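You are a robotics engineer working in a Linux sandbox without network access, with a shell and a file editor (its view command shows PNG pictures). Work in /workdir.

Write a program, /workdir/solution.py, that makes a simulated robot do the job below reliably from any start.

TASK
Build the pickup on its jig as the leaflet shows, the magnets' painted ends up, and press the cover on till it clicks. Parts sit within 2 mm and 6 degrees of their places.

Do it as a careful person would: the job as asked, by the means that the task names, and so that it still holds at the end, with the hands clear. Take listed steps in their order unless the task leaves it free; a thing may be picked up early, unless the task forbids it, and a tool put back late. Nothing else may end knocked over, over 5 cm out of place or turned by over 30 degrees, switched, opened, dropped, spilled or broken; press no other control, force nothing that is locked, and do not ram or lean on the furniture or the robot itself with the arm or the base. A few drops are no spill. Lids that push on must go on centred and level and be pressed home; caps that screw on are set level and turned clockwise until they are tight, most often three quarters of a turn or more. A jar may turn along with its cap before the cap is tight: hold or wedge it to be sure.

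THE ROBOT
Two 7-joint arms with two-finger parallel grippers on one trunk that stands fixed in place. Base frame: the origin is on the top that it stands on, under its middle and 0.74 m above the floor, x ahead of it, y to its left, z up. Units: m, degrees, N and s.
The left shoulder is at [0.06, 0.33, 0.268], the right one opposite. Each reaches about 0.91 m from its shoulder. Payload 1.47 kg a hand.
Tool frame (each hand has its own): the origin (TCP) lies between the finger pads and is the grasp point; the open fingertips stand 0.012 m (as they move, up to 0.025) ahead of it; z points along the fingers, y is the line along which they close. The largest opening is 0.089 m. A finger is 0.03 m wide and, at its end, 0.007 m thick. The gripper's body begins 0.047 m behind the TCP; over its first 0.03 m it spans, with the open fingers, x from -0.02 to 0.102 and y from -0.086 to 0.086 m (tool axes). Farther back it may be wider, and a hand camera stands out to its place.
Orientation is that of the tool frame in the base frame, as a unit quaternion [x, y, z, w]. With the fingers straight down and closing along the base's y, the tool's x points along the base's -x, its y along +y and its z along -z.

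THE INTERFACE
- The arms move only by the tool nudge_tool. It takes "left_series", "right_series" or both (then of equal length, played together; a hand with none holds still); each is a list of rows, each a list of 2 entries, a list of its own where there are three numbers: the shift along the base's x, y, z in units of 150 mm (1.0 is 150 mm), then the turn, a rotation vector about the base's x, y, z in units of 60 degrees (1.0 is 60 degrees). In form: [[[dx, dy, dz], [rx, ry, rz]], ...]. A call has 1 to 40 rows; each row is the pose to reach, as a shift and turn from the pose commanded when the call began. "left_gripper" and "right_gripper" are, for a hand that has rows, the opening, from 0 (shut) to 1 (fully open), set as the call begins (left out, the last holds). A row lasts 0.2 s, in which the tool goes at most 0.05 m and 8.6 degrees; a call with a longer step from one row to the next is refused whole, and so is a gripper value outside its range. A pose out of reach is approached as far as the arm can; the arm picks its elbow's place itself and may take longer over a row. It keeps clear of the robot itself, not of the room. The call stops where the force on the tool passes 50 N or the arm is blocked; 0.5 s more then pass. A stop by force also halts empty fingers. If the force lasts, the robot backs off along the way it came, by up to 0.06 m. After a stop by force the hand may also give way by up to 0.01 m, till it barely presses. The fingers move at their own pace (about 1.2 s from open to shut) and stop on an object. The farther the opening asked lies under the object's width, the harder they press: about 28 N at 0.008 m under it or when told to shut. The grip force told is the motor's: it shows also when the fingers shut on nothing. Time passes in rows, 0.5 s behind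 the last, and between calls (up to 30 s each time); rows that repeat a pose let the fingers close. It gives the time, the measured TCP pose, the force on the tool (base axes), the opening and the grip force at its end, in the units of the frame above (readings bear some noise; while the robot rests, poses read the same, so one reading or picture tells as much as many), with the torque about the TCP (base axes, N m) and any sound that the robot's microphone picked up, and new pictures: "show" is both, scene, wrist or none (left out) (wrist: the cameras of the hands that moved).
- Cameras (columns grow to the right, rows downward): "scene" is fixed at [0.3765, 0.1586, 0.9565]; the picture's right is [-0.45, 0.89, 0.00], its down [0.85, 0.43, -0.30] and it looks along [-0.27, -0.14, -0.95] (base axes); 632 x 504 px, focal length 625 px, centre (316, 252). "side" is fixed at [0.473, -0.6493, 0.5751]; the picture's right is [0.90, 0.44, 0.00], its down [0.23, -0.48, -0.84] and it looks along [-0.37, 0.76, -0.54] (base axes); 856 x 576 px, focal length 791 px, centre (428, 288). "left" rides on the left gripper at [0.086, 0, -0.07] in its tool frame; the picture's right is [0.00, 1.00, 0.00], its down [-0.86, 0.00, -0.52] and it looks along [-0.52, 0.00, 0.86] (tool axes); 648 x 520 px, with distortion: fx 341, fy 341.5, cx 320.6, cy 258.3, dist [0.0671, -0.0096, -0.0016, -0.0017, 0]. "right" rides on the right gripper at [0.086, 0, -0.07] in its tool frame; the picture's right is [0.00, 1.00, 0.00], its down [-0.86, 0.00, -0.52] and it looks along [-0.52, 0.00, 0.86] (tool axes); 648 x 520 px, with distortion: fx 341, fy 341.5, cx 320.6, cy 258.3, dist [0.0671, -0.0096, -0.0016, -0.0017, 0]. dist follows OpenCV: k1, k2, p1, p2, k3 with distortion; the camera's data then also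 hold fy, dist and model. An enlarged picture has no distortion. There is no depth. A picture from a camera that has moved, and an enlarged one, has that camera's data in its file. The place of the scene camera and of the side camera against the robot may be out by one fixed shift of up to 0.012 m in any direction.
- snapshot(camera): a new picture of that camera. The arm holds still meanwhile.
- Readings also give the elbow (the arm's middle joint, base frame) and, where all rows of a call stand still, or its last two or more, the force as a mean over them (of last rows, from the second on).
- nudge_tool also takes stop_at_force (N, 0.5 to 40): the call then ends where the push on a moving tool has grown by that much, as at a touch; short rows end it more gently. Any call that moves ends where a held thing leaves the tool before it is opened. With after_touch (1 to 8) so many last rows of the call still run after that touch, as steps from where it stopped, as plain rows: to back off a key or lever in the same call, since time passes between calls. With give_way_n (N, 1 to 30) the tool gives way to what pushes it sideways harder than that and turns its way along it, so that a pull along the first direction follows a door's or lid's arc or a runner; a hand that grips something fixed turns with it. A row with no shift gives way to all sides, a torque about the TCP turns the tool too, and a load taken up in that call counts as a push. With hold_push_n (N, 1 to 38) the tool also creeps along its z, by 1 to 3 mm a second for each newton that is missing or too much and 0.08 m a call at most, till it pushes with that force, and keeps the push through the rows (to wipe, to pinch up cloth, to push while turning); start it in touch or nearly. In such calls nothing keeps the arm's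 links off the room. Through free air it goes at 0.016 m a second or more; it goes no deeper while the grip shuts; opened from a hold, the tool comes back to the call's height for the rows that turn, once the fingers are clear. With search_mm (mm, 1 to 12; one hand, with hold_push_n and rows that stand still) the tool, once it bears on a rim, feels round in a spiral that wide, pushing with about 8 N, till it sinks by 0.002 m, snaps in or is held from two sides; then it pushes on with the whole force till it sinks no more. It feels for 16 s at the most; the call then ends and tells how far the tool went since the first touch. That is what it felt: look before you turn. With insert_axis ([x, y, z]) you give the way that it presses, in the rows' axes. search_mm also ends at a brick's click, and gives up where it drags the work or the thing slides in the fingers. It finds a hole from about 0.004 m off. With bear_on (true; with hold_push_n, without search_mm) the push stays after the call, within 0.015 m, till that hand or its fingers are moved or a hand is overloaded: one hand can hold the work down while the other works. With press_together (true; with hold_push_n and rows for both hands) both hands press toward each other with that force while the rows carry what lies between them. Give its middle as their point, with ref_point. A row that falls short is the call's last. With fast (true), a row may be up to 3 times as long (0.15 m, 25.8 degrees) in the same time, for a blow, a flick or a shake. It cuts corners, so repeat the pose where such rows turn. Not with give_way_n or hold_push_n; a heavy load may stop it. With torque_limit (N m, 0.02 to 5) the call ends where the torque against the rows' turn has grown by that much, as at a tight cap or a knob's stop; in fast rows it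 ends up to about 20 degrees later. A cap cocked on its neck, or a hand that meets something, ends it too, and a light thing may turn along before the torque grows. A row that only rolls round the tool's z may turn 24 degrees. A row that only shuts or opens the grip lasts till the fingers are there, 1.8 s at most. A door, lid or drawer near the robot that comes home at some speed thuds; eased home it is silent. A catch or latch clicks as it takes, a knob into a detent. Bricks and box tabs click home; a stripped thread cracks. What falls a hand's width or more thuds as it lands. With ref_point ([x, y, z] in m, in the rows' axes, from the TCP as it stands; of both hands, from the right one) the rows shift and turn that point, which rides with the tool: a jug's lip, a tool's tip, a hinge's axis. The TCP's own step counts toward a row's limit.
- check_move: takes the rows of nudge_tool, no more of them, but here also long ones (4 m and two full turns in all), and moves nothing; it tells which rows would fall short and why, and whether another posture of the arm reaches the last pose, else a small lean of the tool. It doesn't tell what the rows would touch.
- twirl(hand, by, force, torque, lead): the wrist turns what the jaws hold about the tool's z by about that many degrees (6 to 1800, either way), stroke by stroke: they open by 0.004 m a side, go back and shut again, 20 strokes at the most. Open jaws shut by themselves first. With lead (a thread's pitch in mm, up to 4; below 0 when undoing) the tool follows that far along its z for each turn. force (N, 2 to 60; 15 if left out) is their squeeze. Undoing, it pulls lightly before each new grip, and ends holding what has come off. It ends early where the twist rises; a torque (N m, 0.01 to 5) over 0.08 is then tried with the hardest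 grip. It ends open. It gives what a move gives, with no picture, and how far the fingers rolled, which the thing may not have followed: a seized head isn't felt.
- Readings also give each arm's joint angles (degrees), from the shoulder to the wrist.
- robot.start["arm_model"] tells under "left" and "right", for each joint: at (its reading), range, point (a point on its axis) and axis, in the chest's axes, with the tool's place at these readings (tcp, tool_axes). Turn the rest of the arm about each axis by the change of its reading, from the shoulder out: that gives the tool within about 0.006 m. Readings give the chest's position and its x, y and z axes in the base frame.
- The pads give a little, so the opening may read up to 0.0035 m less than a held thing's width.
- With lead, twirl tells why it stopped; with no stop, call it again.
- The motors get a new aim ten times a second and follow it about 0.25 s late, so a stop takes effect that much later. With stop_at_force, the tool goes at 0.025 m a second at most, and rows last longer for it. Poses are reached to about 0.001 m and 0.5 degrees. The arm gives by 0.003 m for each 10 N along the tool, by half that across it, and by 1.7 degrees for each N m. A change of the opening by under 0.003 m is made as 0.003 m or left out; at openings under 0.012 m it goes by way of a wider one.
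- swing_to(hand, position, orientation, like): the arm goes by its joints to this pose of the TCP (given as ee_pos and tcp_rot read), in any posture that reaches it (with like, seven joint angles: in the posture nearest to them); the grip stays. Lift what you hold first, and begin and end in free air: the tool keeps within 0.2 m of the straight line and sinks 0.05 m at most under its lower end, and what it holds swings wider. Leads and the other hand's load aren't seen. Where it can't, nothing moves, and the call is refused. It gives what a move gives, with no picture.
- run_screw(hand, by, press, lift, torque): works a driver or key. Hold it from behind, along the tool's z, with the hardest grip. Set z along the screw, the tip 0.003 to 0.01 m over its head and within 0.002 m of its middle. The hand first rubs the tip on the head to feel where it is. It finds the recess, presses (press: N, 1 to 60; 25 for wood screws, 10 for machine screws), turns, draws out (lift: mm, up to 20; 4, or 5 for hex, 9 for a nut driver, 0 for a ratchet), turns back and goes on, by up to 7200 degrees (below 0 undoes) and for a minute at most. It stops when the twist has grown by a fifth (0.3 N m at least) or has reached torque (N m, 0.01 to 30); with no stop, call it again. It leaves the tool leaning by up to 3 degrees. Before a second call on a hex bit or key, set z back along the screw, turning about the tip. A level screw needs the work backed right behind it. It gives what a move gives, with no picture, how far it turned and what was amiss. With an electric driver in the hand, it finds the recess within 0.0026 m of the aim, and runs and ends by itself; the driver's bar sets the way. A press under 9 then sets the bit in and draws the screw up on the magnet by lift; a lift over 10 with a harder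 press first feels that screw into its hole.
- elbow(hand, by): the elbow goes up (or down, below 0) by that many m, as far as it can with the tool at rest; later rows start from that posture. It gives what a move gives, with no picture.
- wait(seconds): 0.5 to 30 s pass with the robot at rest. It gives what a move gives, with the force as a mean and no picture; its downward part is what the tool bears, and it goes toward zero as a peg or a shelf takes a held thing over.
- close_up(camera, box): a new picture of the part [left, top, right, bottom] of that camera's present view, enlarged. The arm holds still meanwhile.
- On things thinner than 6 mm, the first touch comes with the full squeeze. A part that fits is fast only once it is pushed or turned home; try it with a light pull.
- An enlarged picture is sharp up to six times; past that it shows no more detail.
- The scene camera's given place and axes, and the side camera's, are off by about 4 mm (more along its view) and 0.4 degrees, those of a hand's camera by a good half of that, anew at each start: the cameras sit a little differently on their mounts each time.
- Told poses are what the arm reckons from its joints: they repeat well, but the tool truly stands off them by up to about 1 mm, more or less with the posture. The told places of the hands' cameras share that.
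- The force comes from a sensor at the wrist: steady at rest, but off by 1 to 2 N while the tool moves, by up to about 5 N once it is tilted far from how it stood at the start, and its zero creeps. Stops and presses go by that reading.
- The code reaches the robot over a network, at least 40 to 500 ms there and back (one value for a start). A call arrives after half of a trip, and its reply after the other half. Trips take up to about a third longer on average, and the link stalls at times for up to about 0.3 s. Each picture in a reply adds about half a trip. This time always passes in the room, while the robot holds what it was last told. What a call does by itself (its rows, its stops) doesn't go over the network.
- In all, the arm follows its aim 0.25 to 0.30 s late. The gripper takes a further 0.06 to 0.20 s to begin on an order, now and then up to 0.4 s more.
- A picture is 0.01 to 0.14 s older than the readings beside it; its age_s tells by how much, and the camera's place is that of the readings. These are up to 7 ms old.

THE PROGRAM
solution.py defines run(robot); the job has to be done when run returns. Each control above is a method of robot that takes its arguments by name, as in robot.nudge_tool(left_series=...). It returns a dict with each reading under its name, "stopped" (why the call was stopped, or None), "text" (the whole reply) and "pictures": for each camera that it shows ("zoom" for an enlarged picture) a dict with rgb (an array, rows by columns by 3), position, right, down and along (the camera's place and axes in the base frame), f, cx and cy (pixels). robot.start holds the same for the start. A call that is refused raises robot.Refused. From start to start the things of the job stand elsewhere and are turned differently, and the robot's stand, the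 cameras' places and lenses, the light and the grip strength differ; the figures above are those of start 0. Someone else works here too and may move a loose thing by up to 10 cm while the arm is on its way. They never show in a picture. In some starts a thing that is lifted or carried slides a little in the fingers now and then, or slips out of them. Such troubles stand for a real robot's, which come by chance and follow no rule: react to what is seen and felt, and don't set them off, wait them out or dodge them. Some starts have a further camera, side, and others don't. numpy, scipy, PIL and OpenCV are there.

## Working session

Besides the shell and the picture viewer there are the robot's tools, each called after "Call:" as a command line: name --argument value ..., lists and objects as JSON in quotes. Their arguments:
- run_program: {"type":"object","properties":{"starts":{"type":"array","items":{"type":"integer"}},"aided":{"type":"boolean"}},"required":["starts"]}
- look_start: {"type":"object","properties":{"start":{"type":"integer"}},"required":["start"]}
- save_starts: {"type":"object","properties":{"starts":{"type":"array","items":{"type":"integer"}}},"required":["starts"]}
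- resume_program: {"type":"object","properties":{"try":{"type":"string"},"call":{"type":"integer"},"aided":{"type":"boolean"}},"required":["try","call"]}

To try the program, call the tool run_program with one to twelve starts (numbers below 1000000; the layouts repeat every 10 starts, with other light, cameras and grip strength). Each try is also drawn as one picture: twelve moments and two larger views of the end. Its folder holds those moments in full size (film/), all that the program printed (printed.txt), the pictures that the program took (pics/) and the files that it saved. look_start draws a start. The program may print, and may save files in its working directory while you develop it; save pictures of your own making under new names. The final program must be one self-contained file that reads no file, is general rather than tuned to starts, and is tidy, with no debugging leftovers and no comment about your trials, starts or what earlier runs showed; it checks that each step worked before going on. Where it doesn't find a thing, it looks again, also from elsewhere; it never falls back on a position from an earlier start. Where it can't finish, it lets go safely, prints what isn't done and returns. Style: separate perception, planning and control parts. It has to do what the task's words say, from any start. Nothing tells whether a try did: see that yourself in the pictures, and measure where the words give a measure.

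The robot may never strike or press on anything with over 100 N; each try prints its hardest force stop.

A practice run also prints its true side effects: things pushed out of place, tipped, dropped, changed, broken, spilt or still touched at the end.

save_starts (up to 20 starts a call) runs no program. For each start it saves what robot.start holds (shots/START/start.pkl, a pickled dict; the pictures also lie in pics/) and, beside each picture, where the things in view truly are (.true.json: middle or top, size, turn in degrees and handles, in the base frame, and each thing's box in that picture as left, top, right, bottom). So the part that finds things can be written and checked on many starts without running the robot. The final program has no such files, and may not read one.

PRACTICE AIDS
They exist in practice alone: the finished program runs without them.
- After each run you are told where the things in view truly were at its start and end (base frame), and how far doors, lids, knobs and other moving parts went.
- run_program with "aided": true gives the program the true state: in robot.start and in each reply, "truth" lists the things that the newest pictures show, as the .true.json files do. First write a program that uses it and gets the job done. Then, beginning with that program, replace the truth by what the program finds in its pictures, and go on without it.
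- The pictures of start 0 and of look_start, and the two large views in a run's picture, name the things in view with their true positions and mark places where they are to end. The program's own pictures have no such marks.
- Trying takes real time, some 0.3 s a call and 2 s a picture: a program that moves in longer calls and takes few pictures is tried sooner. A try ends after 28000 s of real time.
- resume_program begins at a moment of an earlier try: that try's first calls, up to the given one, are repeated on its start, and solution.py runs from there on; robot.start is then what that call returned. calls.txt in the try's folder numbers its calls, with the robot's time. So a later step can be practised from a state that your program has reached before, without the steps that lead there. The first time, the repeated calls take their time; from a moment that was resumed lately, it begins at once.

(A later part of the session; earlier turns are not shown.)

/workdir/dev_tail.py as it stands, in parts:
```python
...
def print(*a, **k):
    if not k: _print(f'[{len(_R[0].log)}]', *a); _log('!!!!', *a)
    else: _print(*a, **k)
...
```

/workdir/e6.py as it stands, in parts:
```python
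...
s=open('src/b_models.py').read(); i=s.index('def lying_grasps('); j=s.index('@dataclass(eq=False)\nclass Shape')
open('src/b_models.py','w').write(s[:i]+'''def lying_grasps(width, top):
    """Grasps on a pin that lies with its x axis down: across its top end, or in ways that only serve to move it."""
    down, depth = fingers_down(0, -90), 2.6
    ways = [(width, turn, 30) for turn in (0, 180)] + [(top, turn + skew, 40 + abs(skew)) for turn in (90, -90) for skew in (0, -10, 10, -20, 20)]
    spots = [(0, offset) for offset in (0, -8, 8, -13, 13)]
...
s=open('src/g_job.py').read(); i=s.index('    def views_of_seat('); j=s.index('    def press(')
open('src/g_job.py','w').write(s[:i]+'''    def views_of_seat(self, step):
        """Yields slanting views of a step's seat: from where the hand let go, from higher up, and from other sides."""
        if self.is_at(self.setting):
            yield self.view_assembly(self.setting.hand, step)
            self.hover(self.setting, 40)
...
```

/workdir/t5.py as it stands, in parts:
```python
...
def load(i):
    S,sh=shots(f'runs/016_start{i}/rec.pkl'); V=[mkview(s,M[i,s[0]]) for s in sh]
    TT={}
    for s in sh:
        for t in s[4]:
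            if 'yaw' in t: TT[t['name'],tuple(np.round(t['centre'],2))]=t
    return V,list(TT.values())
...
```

```bash
cd /workdir && cat lastsheet.py woodcheck.py && python lastsheet.py 062 && python woodcheck.py 062; grep -c "" runs/062_start4504/calls.txt; for d in runs/062_*; do echo $d $(grep -i -c "click" $d/calls.txt) ; done; ls runs/062_start4504 | head
```

```text
import sys,glob,json,numpy as np,cv2
run=sys.argv[1]; ims=[]
for d in sorted(glob.glob(f'runs/{run}_start*'),key=lambda s:int(s.split('start')[1])):
    p=sorted(glob.glob(d+'/pics/*_zoom.png'))[-1]
    im=cv2.imread(p); im=cv2.resize(im,(360,289),interpolation=cv2.INTER_AREA)
    cv2.putText(im,d.split('start')[1],(5,22),0,0.8,(0,255,255),2); ims.append(im)
while len(ims)%4: ims.append(ims[0]*0)
cv2.imwrite('sheet.png',np.vstack([np.hstack(ims[i:i+4]) for i in range(0,len(ims),4)]))
# overlay of wooden things: union of the early film frames (red) against the last frame (green)
import glob,cv2,numpy as np,sys
ims=[]
for run in sys.argv[1:]:
  for d in sorted(glob.glob(f'runs/{run}_start*'),key=lambda s:int(s.split('start')[1])):
    fs=sorted(glob.glob(d+'/film/*.png'))
    def wood(p):
        h=cv2.cvtColor(cv2.imread(p),cv2.COLOR_BGR2HSV).astype(int)
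        return cv2.morphologyEx(((h[...,0]>9)&(h[...,0]<26)&(h[...,1]>88)&(h[...,2]>95)).astype(np.uint8),cv2.MORPH_OPEN,np.ones((5,5)))>0
    a=wood(fs[0])|wood(fs[1])|wood(fs[2]); b=wood(fs[-1])
    im=np.zeros(a.shape+(3,),np.uint8); im[a,2]=255; im[b,1]=255
    im=cv2.resize(im[:,80:560],(160,133),interpolation=cv2.INTER_AREA); cv2.putText(im,d.split('start')[1],(3,14),0,0.5,(255,255,255),1); ims.append(im)
while len(ims)%9: ims.append(ims[0]*0)
cv2.imwrite('wood.png',np.vstack([np.hstack(ims[i:i+9]) for i in range(0,len(ims),9)]))
503
runs/062_start1501 0
runs/062_start2502 0
runs/062_start31512 0
runs/062_start3503 0
runs/062_start4504 0
runs/062_start47513 0
runs/062_start500 0
runs/062_start5505 0
runs/062_start6506 0
runs/062_start7507 0
runs/062_start8508 0
runs/062_start9509 0
calls.txt
film
film.png
pics
printed.txt
solution.py
```

View /workdir/runs/062_start4504/film.png

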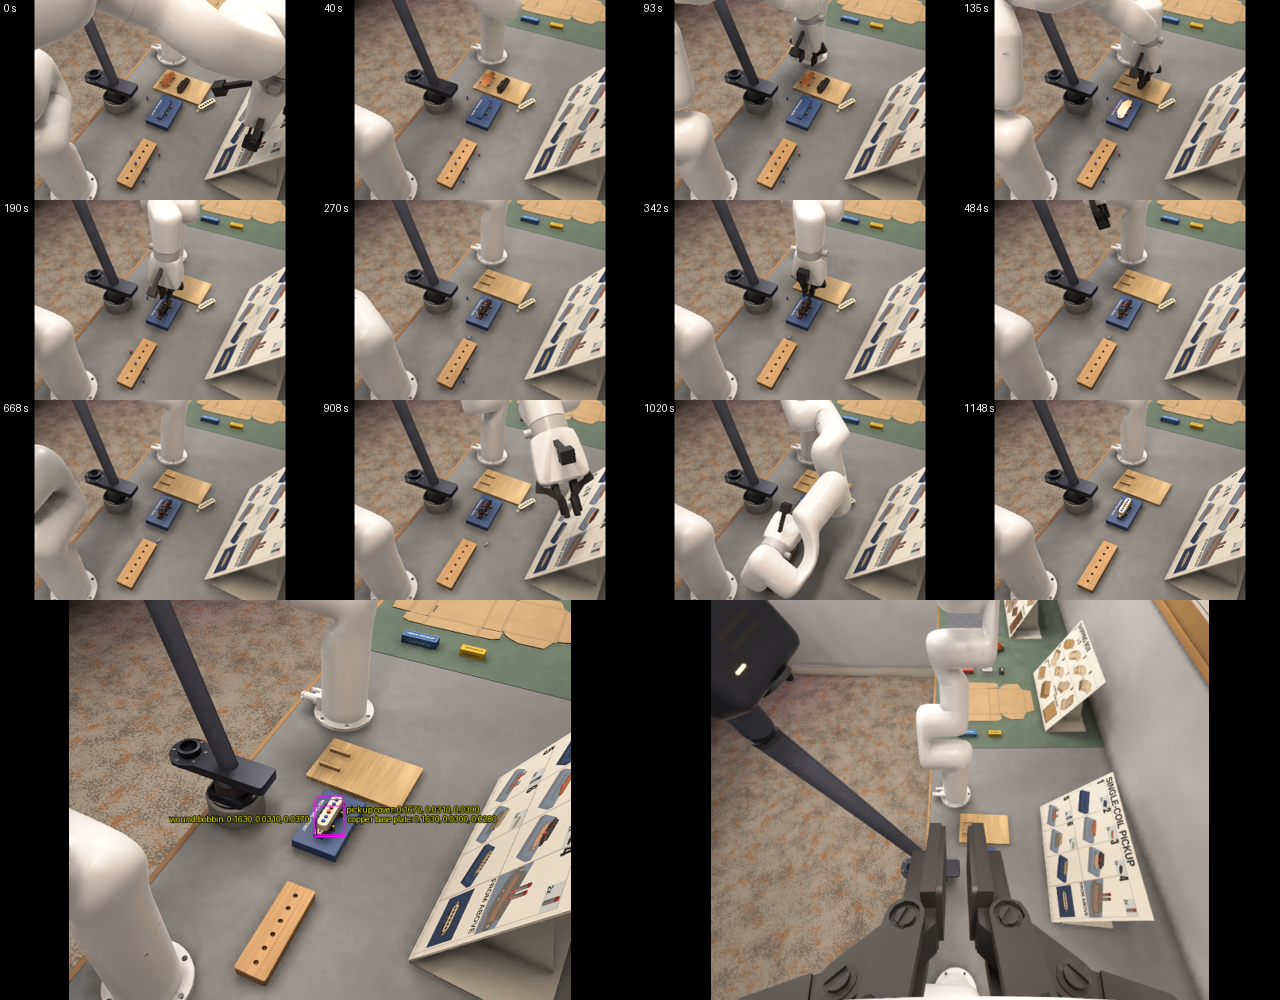

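View /workdir/sheet.png

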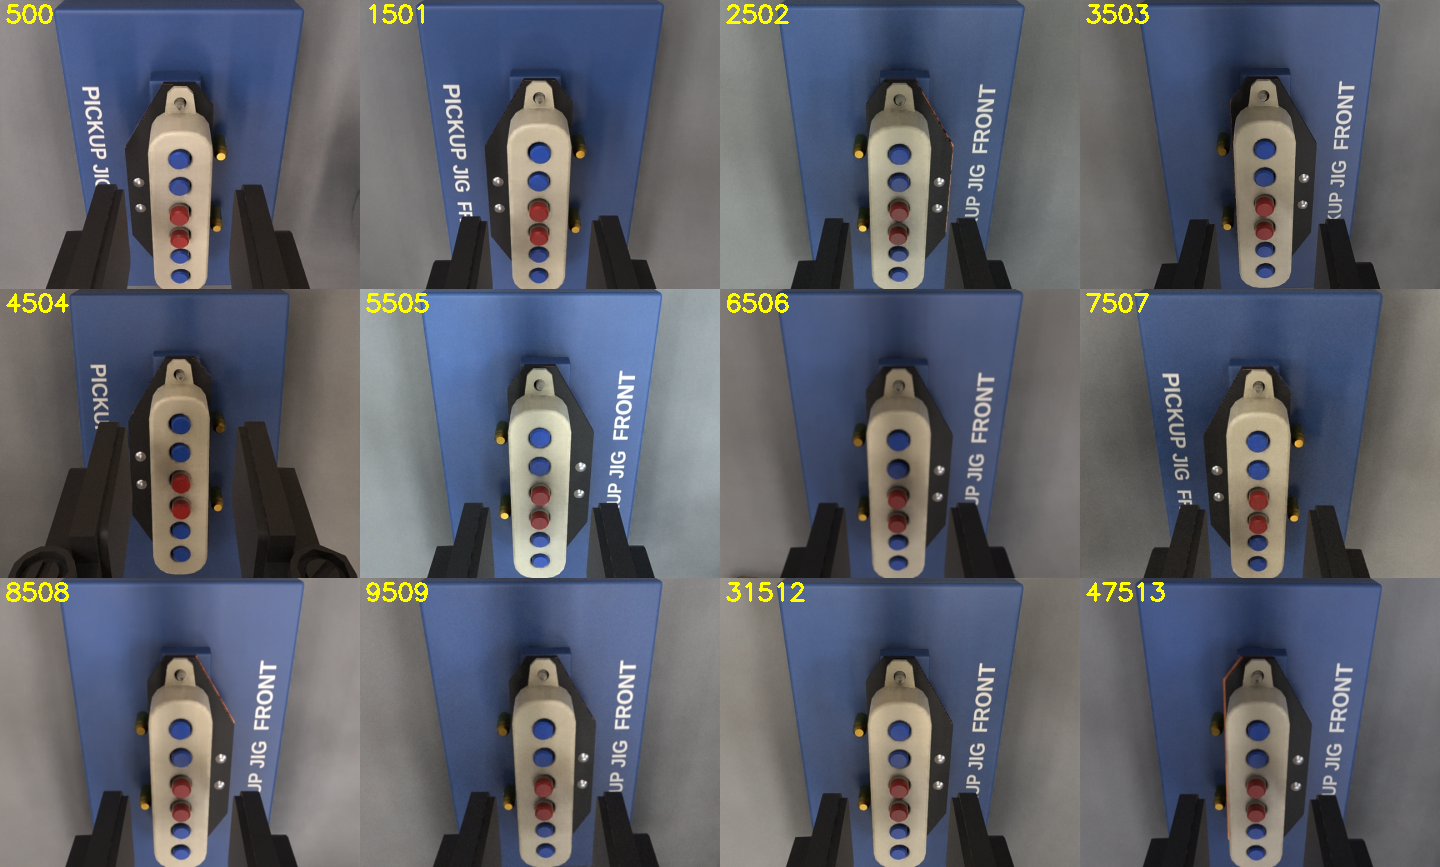

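View /workdir/wood.png

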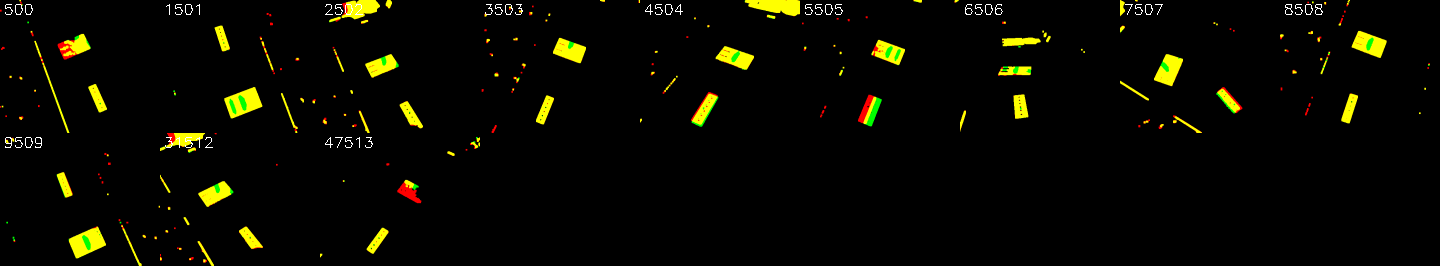

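```bash
cd /workdir && sed -n 1,3p runs/062_start4504/calls.txt | cut -c1-200; for d in runs/062_*; do echo $d $(grep -o "stop_at_force[^,)]*" $d/calls.txt | sort | uniq -c | tr -s ' \n' ' '); done; awk '$1+0>=225 && $1+0<=470' runs/062_start4504/calls.txt | grep -n "stop_at_force" | cut -c1-220 | head -40
```

```text
1 1.6 s nudge_tool
2 3.6 s nudge_tool
3 6.2 s swing_to
runs/062_start1501
runs/062_start2502
runs/062_start31512
runs/062_start3503
runs/062_start4504
runs/062_start47513
runs/062_start500
runs/062_start5505
runs/062_start6506
runs/062_start7507
runs/062_start8508
runs/062_start9509
```

```bash
cd /workdir && ls runs/062_start4504/pics | grep png | awk -F_ '$1+0>=235' | tr '\n' ' ' | cut -c1-2500; echo; sed -n '235,460p' runs/062_start4504/calls.txt | awk '{printf "%s:%s:%s ", $1,$2,substr($4,1,2)}' | cut -c1-4000; python - <<'E'
import cv2,glob,numpy as np
fs=sorted(glob.glob('runs/062_start47513/film/*.png'))
print(fs)
cv2.imwrite('tmp.png',np.hstack([cv2.resize(cv2.imread(f),(474,378)) for f in (fs[1],fs[-2],fs[-1])]))
E
```

```text
242_zoom.png 250_zoom.png 253_zoom.png 261_zoom.png 263_zoom.png 269_zoom.png 273_zoom.png 279_zoom.png 281_zoom.png 285_zoom.png 288_zoom.png 291_zoom.png 295_zoom.png 298_zoom.png 314_zoom.png 317_zoom.png 323_zoom.png 327_zoom.png 332_zoom.png 344_zoom.png 347_zoom.png 353_zoom.png 356_zoom.png 359_zoom.png 373_zoom.png 376_zoom.png 379_zoom.png 385_zoom.png 388_zoom.png 391_zoom.png 397_zoom.png 405_zoom.png 408_zoom.png 427_zoom.png 433_zoom.png 436_zoom.png 442_zoom.png 451_zoom.png 454_zoom.png 459_zoom.png 470_zoom.png 473_zoom.png 481_zoom.png 483_zoom.png 489_zoom.png 497_zoom.png 506_zoom.png 508_zoom.png 515_zoom.png 526_zoom.png 529_zoom.png 536_zoom.png 538_zoom.png 544_zoom.png 

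235:451.4:sw 236:453.9:sw 237:454.2:cl 238:456.9:sw 239:459.4:sw 240:462.2:sw 241:464.1:sw 242:464.4:cl 243:466.6:sw 244:466.9:cl 245:484.1:sw 246:486.1:sw 247:486.4:cl 248:490.0:sw 249:491.7:nu 250:492.0:cl 251:493.6:nu 252:495.1:nu 253:495.4:cl 254:497.3:nu 255:498.6:sw 256:500.2:nu 257:500.5:cl 258:502.6:nu 259:504.0:nu 260:504.3:cl 261:505.7:nu 262:509.9:nu 263:511.8:nu 264:513.6:nu 265:515.7:ch 266:517.3:nu 267:518.4:nu 268:522.1:nu 269:523.4:nu 270:524.8:nu 271:533.2:nu 272:537.9:sw 273:538.9:nu 274:539.2:cl 275:540.6:nu 276:542.3:nu 277:542.6:cl 278:544.1:nu 279:546.5:nu 280:562.9:nu 281:565.0:sw 282:566.1:nu 283:566.4:cl 284:568.5:nu 285:570.1:nu 286:570.4:cl 287:571.9:nu 288:574.3:nu 289:584.7:nu 290:587.4:sw 291:587.7:cl 292:600.4:sw 293:602.2:sw 294:604.6:sw 295:606.6:sw 296:609.1:sw 297:610.8:sw 298:612.5:sw 299:614.1:sw 300:615.3:nu 301:615.6:cl 302:617.0:nu 303:618.5:nu 304:618.8:cl 305:620.2:nu 306:622.7:nu 307:631.9:nu 308:633.7:sw 309:634.0:cl 310:647.2:sw 311:648.2:nu 312:648.6:cl 313:650.0:nu 314:651.4:nu 315:651.7:cl 316:653.1:nu 317:655.5:nu 318:664.8:nu 319:666.6:sw 320:668.4:sw 321:670.1:sw 322:672.1:sw 323:673.8:sw 324:675.5:sw 325:677.0:sw 326:680.0:sw 327:682.2:sw 328:682.5:cl 329:692.9:sw 330:693.9:nu 331:694.3:cl 332:696.6:nu 333:698.8:nu 334:699.2:cl 335:700.6:nu 336:703.1:nu 337:712.2:nu 338:714.0:sw 339:714.4:cl 340:725.3:sw 341:726.8:nu 342:727.1:cl 343:729.4:nu 344:730.9:nu 345:731.2:cl 346:732.7:nu 347:735.3:nu 348:748.1:nu 349:750.1:sw 350:750.4:cl 351:761.8:sw 352:764.5:sw 353:766.8:sw 354:768.6:sw 355:770.4:sw 356:772.2:sw 357:773.2:nu 358:773.5:cl 359:775.9:nu 360:777.4:nu 361:777.7:cl 362:779.4:nu 363:783.5:nu 364:785.2:nu 365:787.0:nu 366:789.5:ch 367:791.1:nu 368:792.2:nu 369:795.8:nu 370:797.1:nu 371:798.5:nu 372:814.5:nu 373:816.4:sw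 374:818.3:sw 375:820.2:sw 376:822.0:sw 377:824.3:sw 378:826.9:sw 379:827.2:cl 380:849.5:sw 381:851.0:sw 382:852.5:sw 383:854.3:nu 384:854.7:cl 385:857.0:nu 386:859.2:nu 387:859.5:cl 388:860.9:nu 389:864.3:nu 390:884.1:nu 391:886.7:sw 392:889.4:sw 393:889.8:cl 394:908.4:sw 395:910.8:sw 396:913.0:sw 397:915.2:sw 398:917.3:sw 399:919.4:sw 400:920.4:nu 401:920.7:cl 402:922.1:nu 403:923.6:nu 404:923.9:cl 405:925.3:nu 406:929.0:nu 407:943.0:nu 408:944.7:sw 409:945.0:cl 410:967.5:sw 411:969.5:sw 412:971.5:sw 413:974.1:sw 414:975.7:sw 415:978.2:sw 416:980.5:sw 417:982.1:sw 418:983.1:nu 419:983.5:cl 420:984.9:nu 421:986.5:nu 422:986.9:cl 423:988.3:nu 424:992.5:nu 425:994.1:nu 426:995.9:nu 427:998.0:ch 428:1004.0:nu 429:1006.3:nu 430:1006.6:cl 431:1008.7:nu 432:1009.0:cl 433:1010.4:nu 434:1011.5:nu 435:1013.2:nu 436:1014.3:nu 437:1015.3:nu 438:1015.6:cl 439:1017.0:nu 440:1018.1:nu 441:1020.0:nu 442:1037.9:nu 443:1039.0:nu 444:1040.0:nu 445:1040.3:cl 446:1041.7:nu 447:1042.7:nu 448:1044.0:nu 449:1061.4:nu 450:1062.5:nu 451:1065.5:nu 452:1067.6:sw 453:1068.7:nu 454:1069.0:cl 455:1070.5:nu 456:1070.8:cl 457:1072.2:nu 458:1073.2:nu 459:1075.6:nu 460:1077.3:nu 
['runs/062_start47513/film/00_0s.png', 'runs/062_start47513/film/01_24s.png', 'runs/062_start47513/film/02_45s.png', 'runs/062_start47513/film/03_97s.png', 'runs/062_start47513/film/04_115s.png', 'runs/062_start47513/film/05_146s.png', 'runs/062_start47513/film/06_173s.png', 'runs/062_start47513/film/07_215s.png', 'runs/062_start47513/film/08_254s.png', 'runs/062_start47513/film/09_318s.png', 'runs/062_start47513/film/10_374s.png', 'runs/062_start47513/film/11_462s.png']
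```

View /workdir/tmp.png

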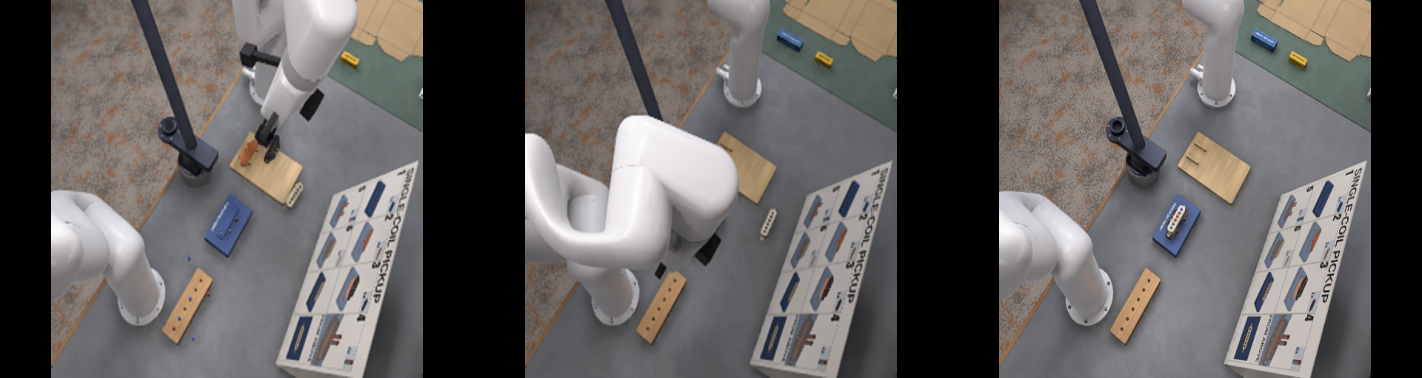

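```bash
cd /workdir && python - <<'E'
import cv2,glob,numpy as np,json
ns=[263,273,285,288,295,317,327,332,347,356,359,376,388,391,405,408,433,436,451,454]
ims=[]
for n in ns:
    im=cv2.resize(cv2.imread(f'runs/062_start4504/pics/{n}_zoom.png'),(300,241),interpolation=cv2.INTER_AREA)
    j=json.load(open(f'runs/062_start4504/pics/{n}_zoom.json'))
    cv2.putText(im,str(n),(5,22),0,0.7,(0,255,255),2); ims.append(im)
    print(n,np.round(np.array(j['position'])*1000),np.round(j['along'],2),round(j['f']))
cv2.imwrite('tmp.png',np.vstack([np.hstack(ims[i:i+5]) for i in range(0,20,5)]))
E
grep -n "def feel_towards" -A22 src/f_control.py; grep -n "def line_up" -A22 src/f_control.py; grep -n "lying\|def magnet" src/b_models.py
```

```text
263 [197. 160. 121.] [-0.22 -0.82 -0.53] 1254
273 [ 179. -260.  477.] [ 0.26  0.   -0.97] 596
285 [166. -86. 234.] [-0.13 -0.23 -0.96] 587
288 [177. -93. 192.] [-0.   -0.52 -0.85] 557
295 [186. -13. 212.] [-0.08 -0.27 -0.96] 613
317 [ 162. -180.  130.] [ 0.18  0.49 -0.86] 1020
327 [ 161. -181.  130.] [ 0.17  0.49 -0.86] 1020
332 [194. -81. 233.] [-0.23  0.13 -0.97] 589
347 [ 163. -181.  130.] [ 0.17  0.49 -0.86] 1025
356 [ 162. -180.  191.] [ 0.18  0.49 -0.85] 618
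359 [ 163. -181.  129.] [ 0.17  0.49 -0.85] 1025
376 [225.  -3. 193.] [-0.18 -0.48 -0.86] 568
388 [ 276. -114.  192.] [-0.49  0.18 -0.85] 567
391 [ 276. -113.  130.] [-0.49  0.18 -0.85] 919
405 [226.  -3. 191.] [-0.18 -0.49 -0.86] 564
408 [224.  -3. 129.] [-0.17 -0.49 -0.86] 906
433 [ 198. -183.  193.] [ 0.14  0.49 -0.86] 621
436 [ 205. -185.  132.] [ 0.1   0.51 -0.86] 1014
451 [ 206. -184.  192.] [ 0.1   0.51 -0.86] 628
454 [ 210. -185.  129.] [ 0.08  0.51 -0.86] 1019
93:    def feel_towards(self, hand, pose, force):
94-        """Moves slowly to a pose, or till the push has grown by a force."""
95-        start = self.aims[hand]
96-        reply = self.nudge(hand, pose, 2.0, stop_at_force=force)
97-        if "row's line" in (reply["stopped"] or ""):
98-            way = unit(gap(start, pose)[:3])
99-            self.aims[hand] = shifted(start, way * (gap(start, self.tool(hand))[:3] @ way))
100-        return reply
101-
102-    def feel_for_hole(self, hand, force, width):
103-        """Presses down and feels round in a spiral till the held thing sinks in."""
104-        self.nudge(hand, self.aims[hand], 1.0, hold_push_n=force, search_mm=width, insert_axis=[0, 0, -1])
105-        self.aims[hand] = self.tool(hand)
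106-
107-    def sweep(self, hand, shift, force):
108-        """Moves slowly sideways while the fingertips bear lightly on what is under them."""
109-        self.nudge(hand, shifted(self.aims[hand], shift), 1.0, hold_push_n=force)
110-        self.aims[hand] = self.tool(hand)
111-
112-    def line_up(self, hand, pose, shifts, point=np.eye(4)):
113-        """Nears a pose by way of some shifts from it, trimming off how far a point of the tool stays beside its way.
114-
115-        Gives the pose to command in order to reach the one wanted.
112:    def line_up(self, hand, pose, shifts, point=np.eye(4)):
113-        """Nears a pose by way of some shifts from it, trimming off how far a point of the tool stays beside its way.
114-
115-        Gives the pose to command in order to reach the one wanted.
116-        """
117-        aim = pose @ point
118-        for shift in shifts:
119-            self.move(hand, shifted(aim, shift) @ inverse(point), step=12.0)
120-            error = gap(self.tool(hand) @ point, shifted(pose @ point, shift))
121-            error[:3] -= unit(shift) * (unit(shift) @ error[:3])
122-            trim = twist(0.7 * error)
123-            aim = rigid(aim[:3, 3] + trim[:3, 3], trim[:3, :3] @ aim[:3, :3])
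124-        return aim @ inverse(point)
125-
126-    def swing(self, hand, pose, posture):
127-        """Goes by the joints to a pose."""
128-        reply = self.call("swing_to", hand=hand, position=(pose[:3, 3] / 1000).tolist(), like=posture.tolist(),
129-                          orientation=Rotation.from_matrix(pose[:3, :3]).as_quat().tolist())
130-        self.aims[hand] = self.tool(hand) if reply["stopped"] else pose
131-        if reply["stopped"]:
132-            raise Trouble(reply["stopped"])
133-
134-
142:def lying_grasps(width, top):
164:    lying_grasps: list = field(default_factory=list)
230:        grasps, turns = (self.shape.lying_grasps, (0,)) if self.lies else (self.shape.grasps, self.shape.turns)
279:                 lying_grasps=face_grasps(2.0, -11, 0) + ear_grasps(2.0),
298:                 lying_grasps=righting_grasps(71.3) + overturning_grasps(19.7) + face_grasps(14.0, -3, 120),
302:def magnet_shape(name, tone, length):
308:                 tuple(range(0, 360, 15)), pin_grasps(6.3, length), lying_grasps(6.3, length))
```

View /workdir/tmp.png

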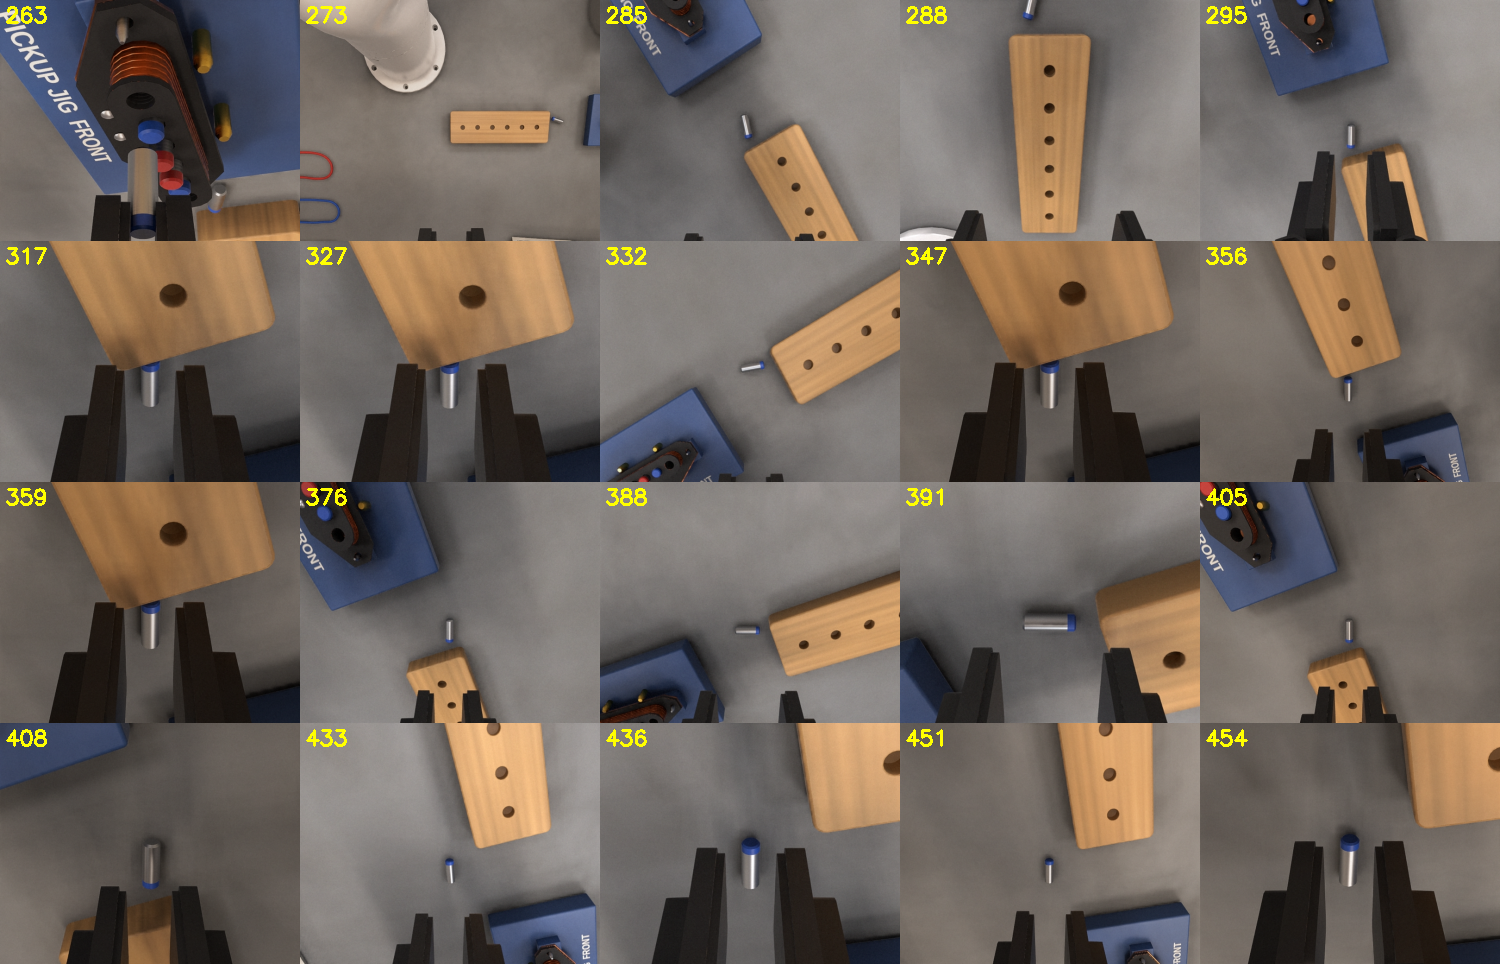

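```bash
cd /workdir && python - <<'E'
import glob
for d in sorted(glob.glob('runs/062_start*'),key=lambda s:int(s.split('start')[1])):
    rows=[l.split() for l in open(d+'/calls.txt')]
    k=max(i for i,r in enumerate(rows) if r[3]=='close_up')
    tail=[(r[3][:2],round(float(r[1])-float(p[1]),1)) for p,r in zip(rows[k:],rows[k+1:])]
    print(d.split('start')[1],' '.join(f'{a}{b}' for a,b in tail))
E
md5sum solution.py final_062.py runs/062_start*/solution.py | cut -c1-32 | sort | uniq -c
sed -n 1,30p solution.py; grep -n -i -E "trial|start [0-9]|debug|earlier run|layout|truth|open\(|pickle|imwrite" solution.py; grep -c "print(" solution.py
```

```text
500 nu2.2 nu0.9 nu0.9 nu3.7 nu1.0 nu1.1 nu1.2 sw2.7 sw2.3 sw2.4 sw1.2 sw2.0
1501 nu1.4 sw1.6 sw1.7 sw1.6 sw2.4 sw1.6 sw2.1 sw1.4 nu1.0 nu0.8 nu0.8 nu4.1 nu1.6 nu1.1 nu1.0 sw2.2 sw1.6 sw1.6 sw2.2
2502 nu1.9 nu0.9 nu0.9 nu3.7 nu0.9 nu1.2 nu1.1 sw2.6 sw1.8 sw2.2
3503 nu1.7 nu0.8 nu0.9 nu3.9 nu0.8 nu1.1 nu1.0 sw2.5 sw2.2 sw2.2 sw1.4
4504 nu1.7 sw1.6 nu1.2 nu1.1 nu1.0 nu4.0 nu1.0 nu1.2 nu1.3 sw1.8 sw1.8 sw2.2
5505 nu1.7 nu0.8 nu0.8 nu3.8 nu0.8 nu1.2 nu1.1 sw2.5 sw1.4 sw2.2
6506 nu1.8 nu0.9 nu0.9 nu3.9 nu0.9 nu1.2 nu1.2 sw2.2 sw2.8
7507 nu1.7 nu0.8 nu0.8 nu3.7 nu0.8 nu1.0 nu1.0 sw2.0 sw1.9
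8508 nu1.6 sw1.5 nu1.2 nu1.0 nu1.0 nu4.0 nu0.9 nu1.2 nu1.2 sw1.7 sw1.6 sw1.7
9509 nu1.7 nu0.9 nu0.8 nu3.9 nu0.9 nu1.1 nu1.0 sw2.4 sw1.6 sw2.1
31512 nu2.1 nu1.1 nu1.2 nu3.9 nu1.1 nu1.4 nu1.4 sw1.9 sw2.7 sw2.4
47513 nu4.1 sw1.6 nu1.1 nu0.9 nu0.9 nu4.0 nu0.9 nu1.2 nu1.1 sw2.4 sw2.1 sw1.4
     14 c79f6bf4218588c9591bdf8cbecd5e52
"""Builds a single-coil pickup on its jig: base plate, bobbin, six pole magnets, cover.

Lengths are in millimetres and angles in degrees; poses are 4 x 4 matrices in the base frame.
The parts of this file: geometry, models of the things, perception, planning, control, the job.
"""
import contextlib
import heapq
import itertools
from dataclasses import dataclass, field, replace
from functools import cache

import cv2
import numpy as np
from scipy.spatial.transform import Rotation

HANDS = ("left", "right")
UP = np.array([0.0, 0.0, 1.0])


class Trouble(Exception):
    """A step did not work out; the job may look again and try once more."""


class Impasse(Exception):
    """The job cannot go on."""


class Refusal(Trouble):
    """The robot would not make a move, or no way was found for it."""

5
```

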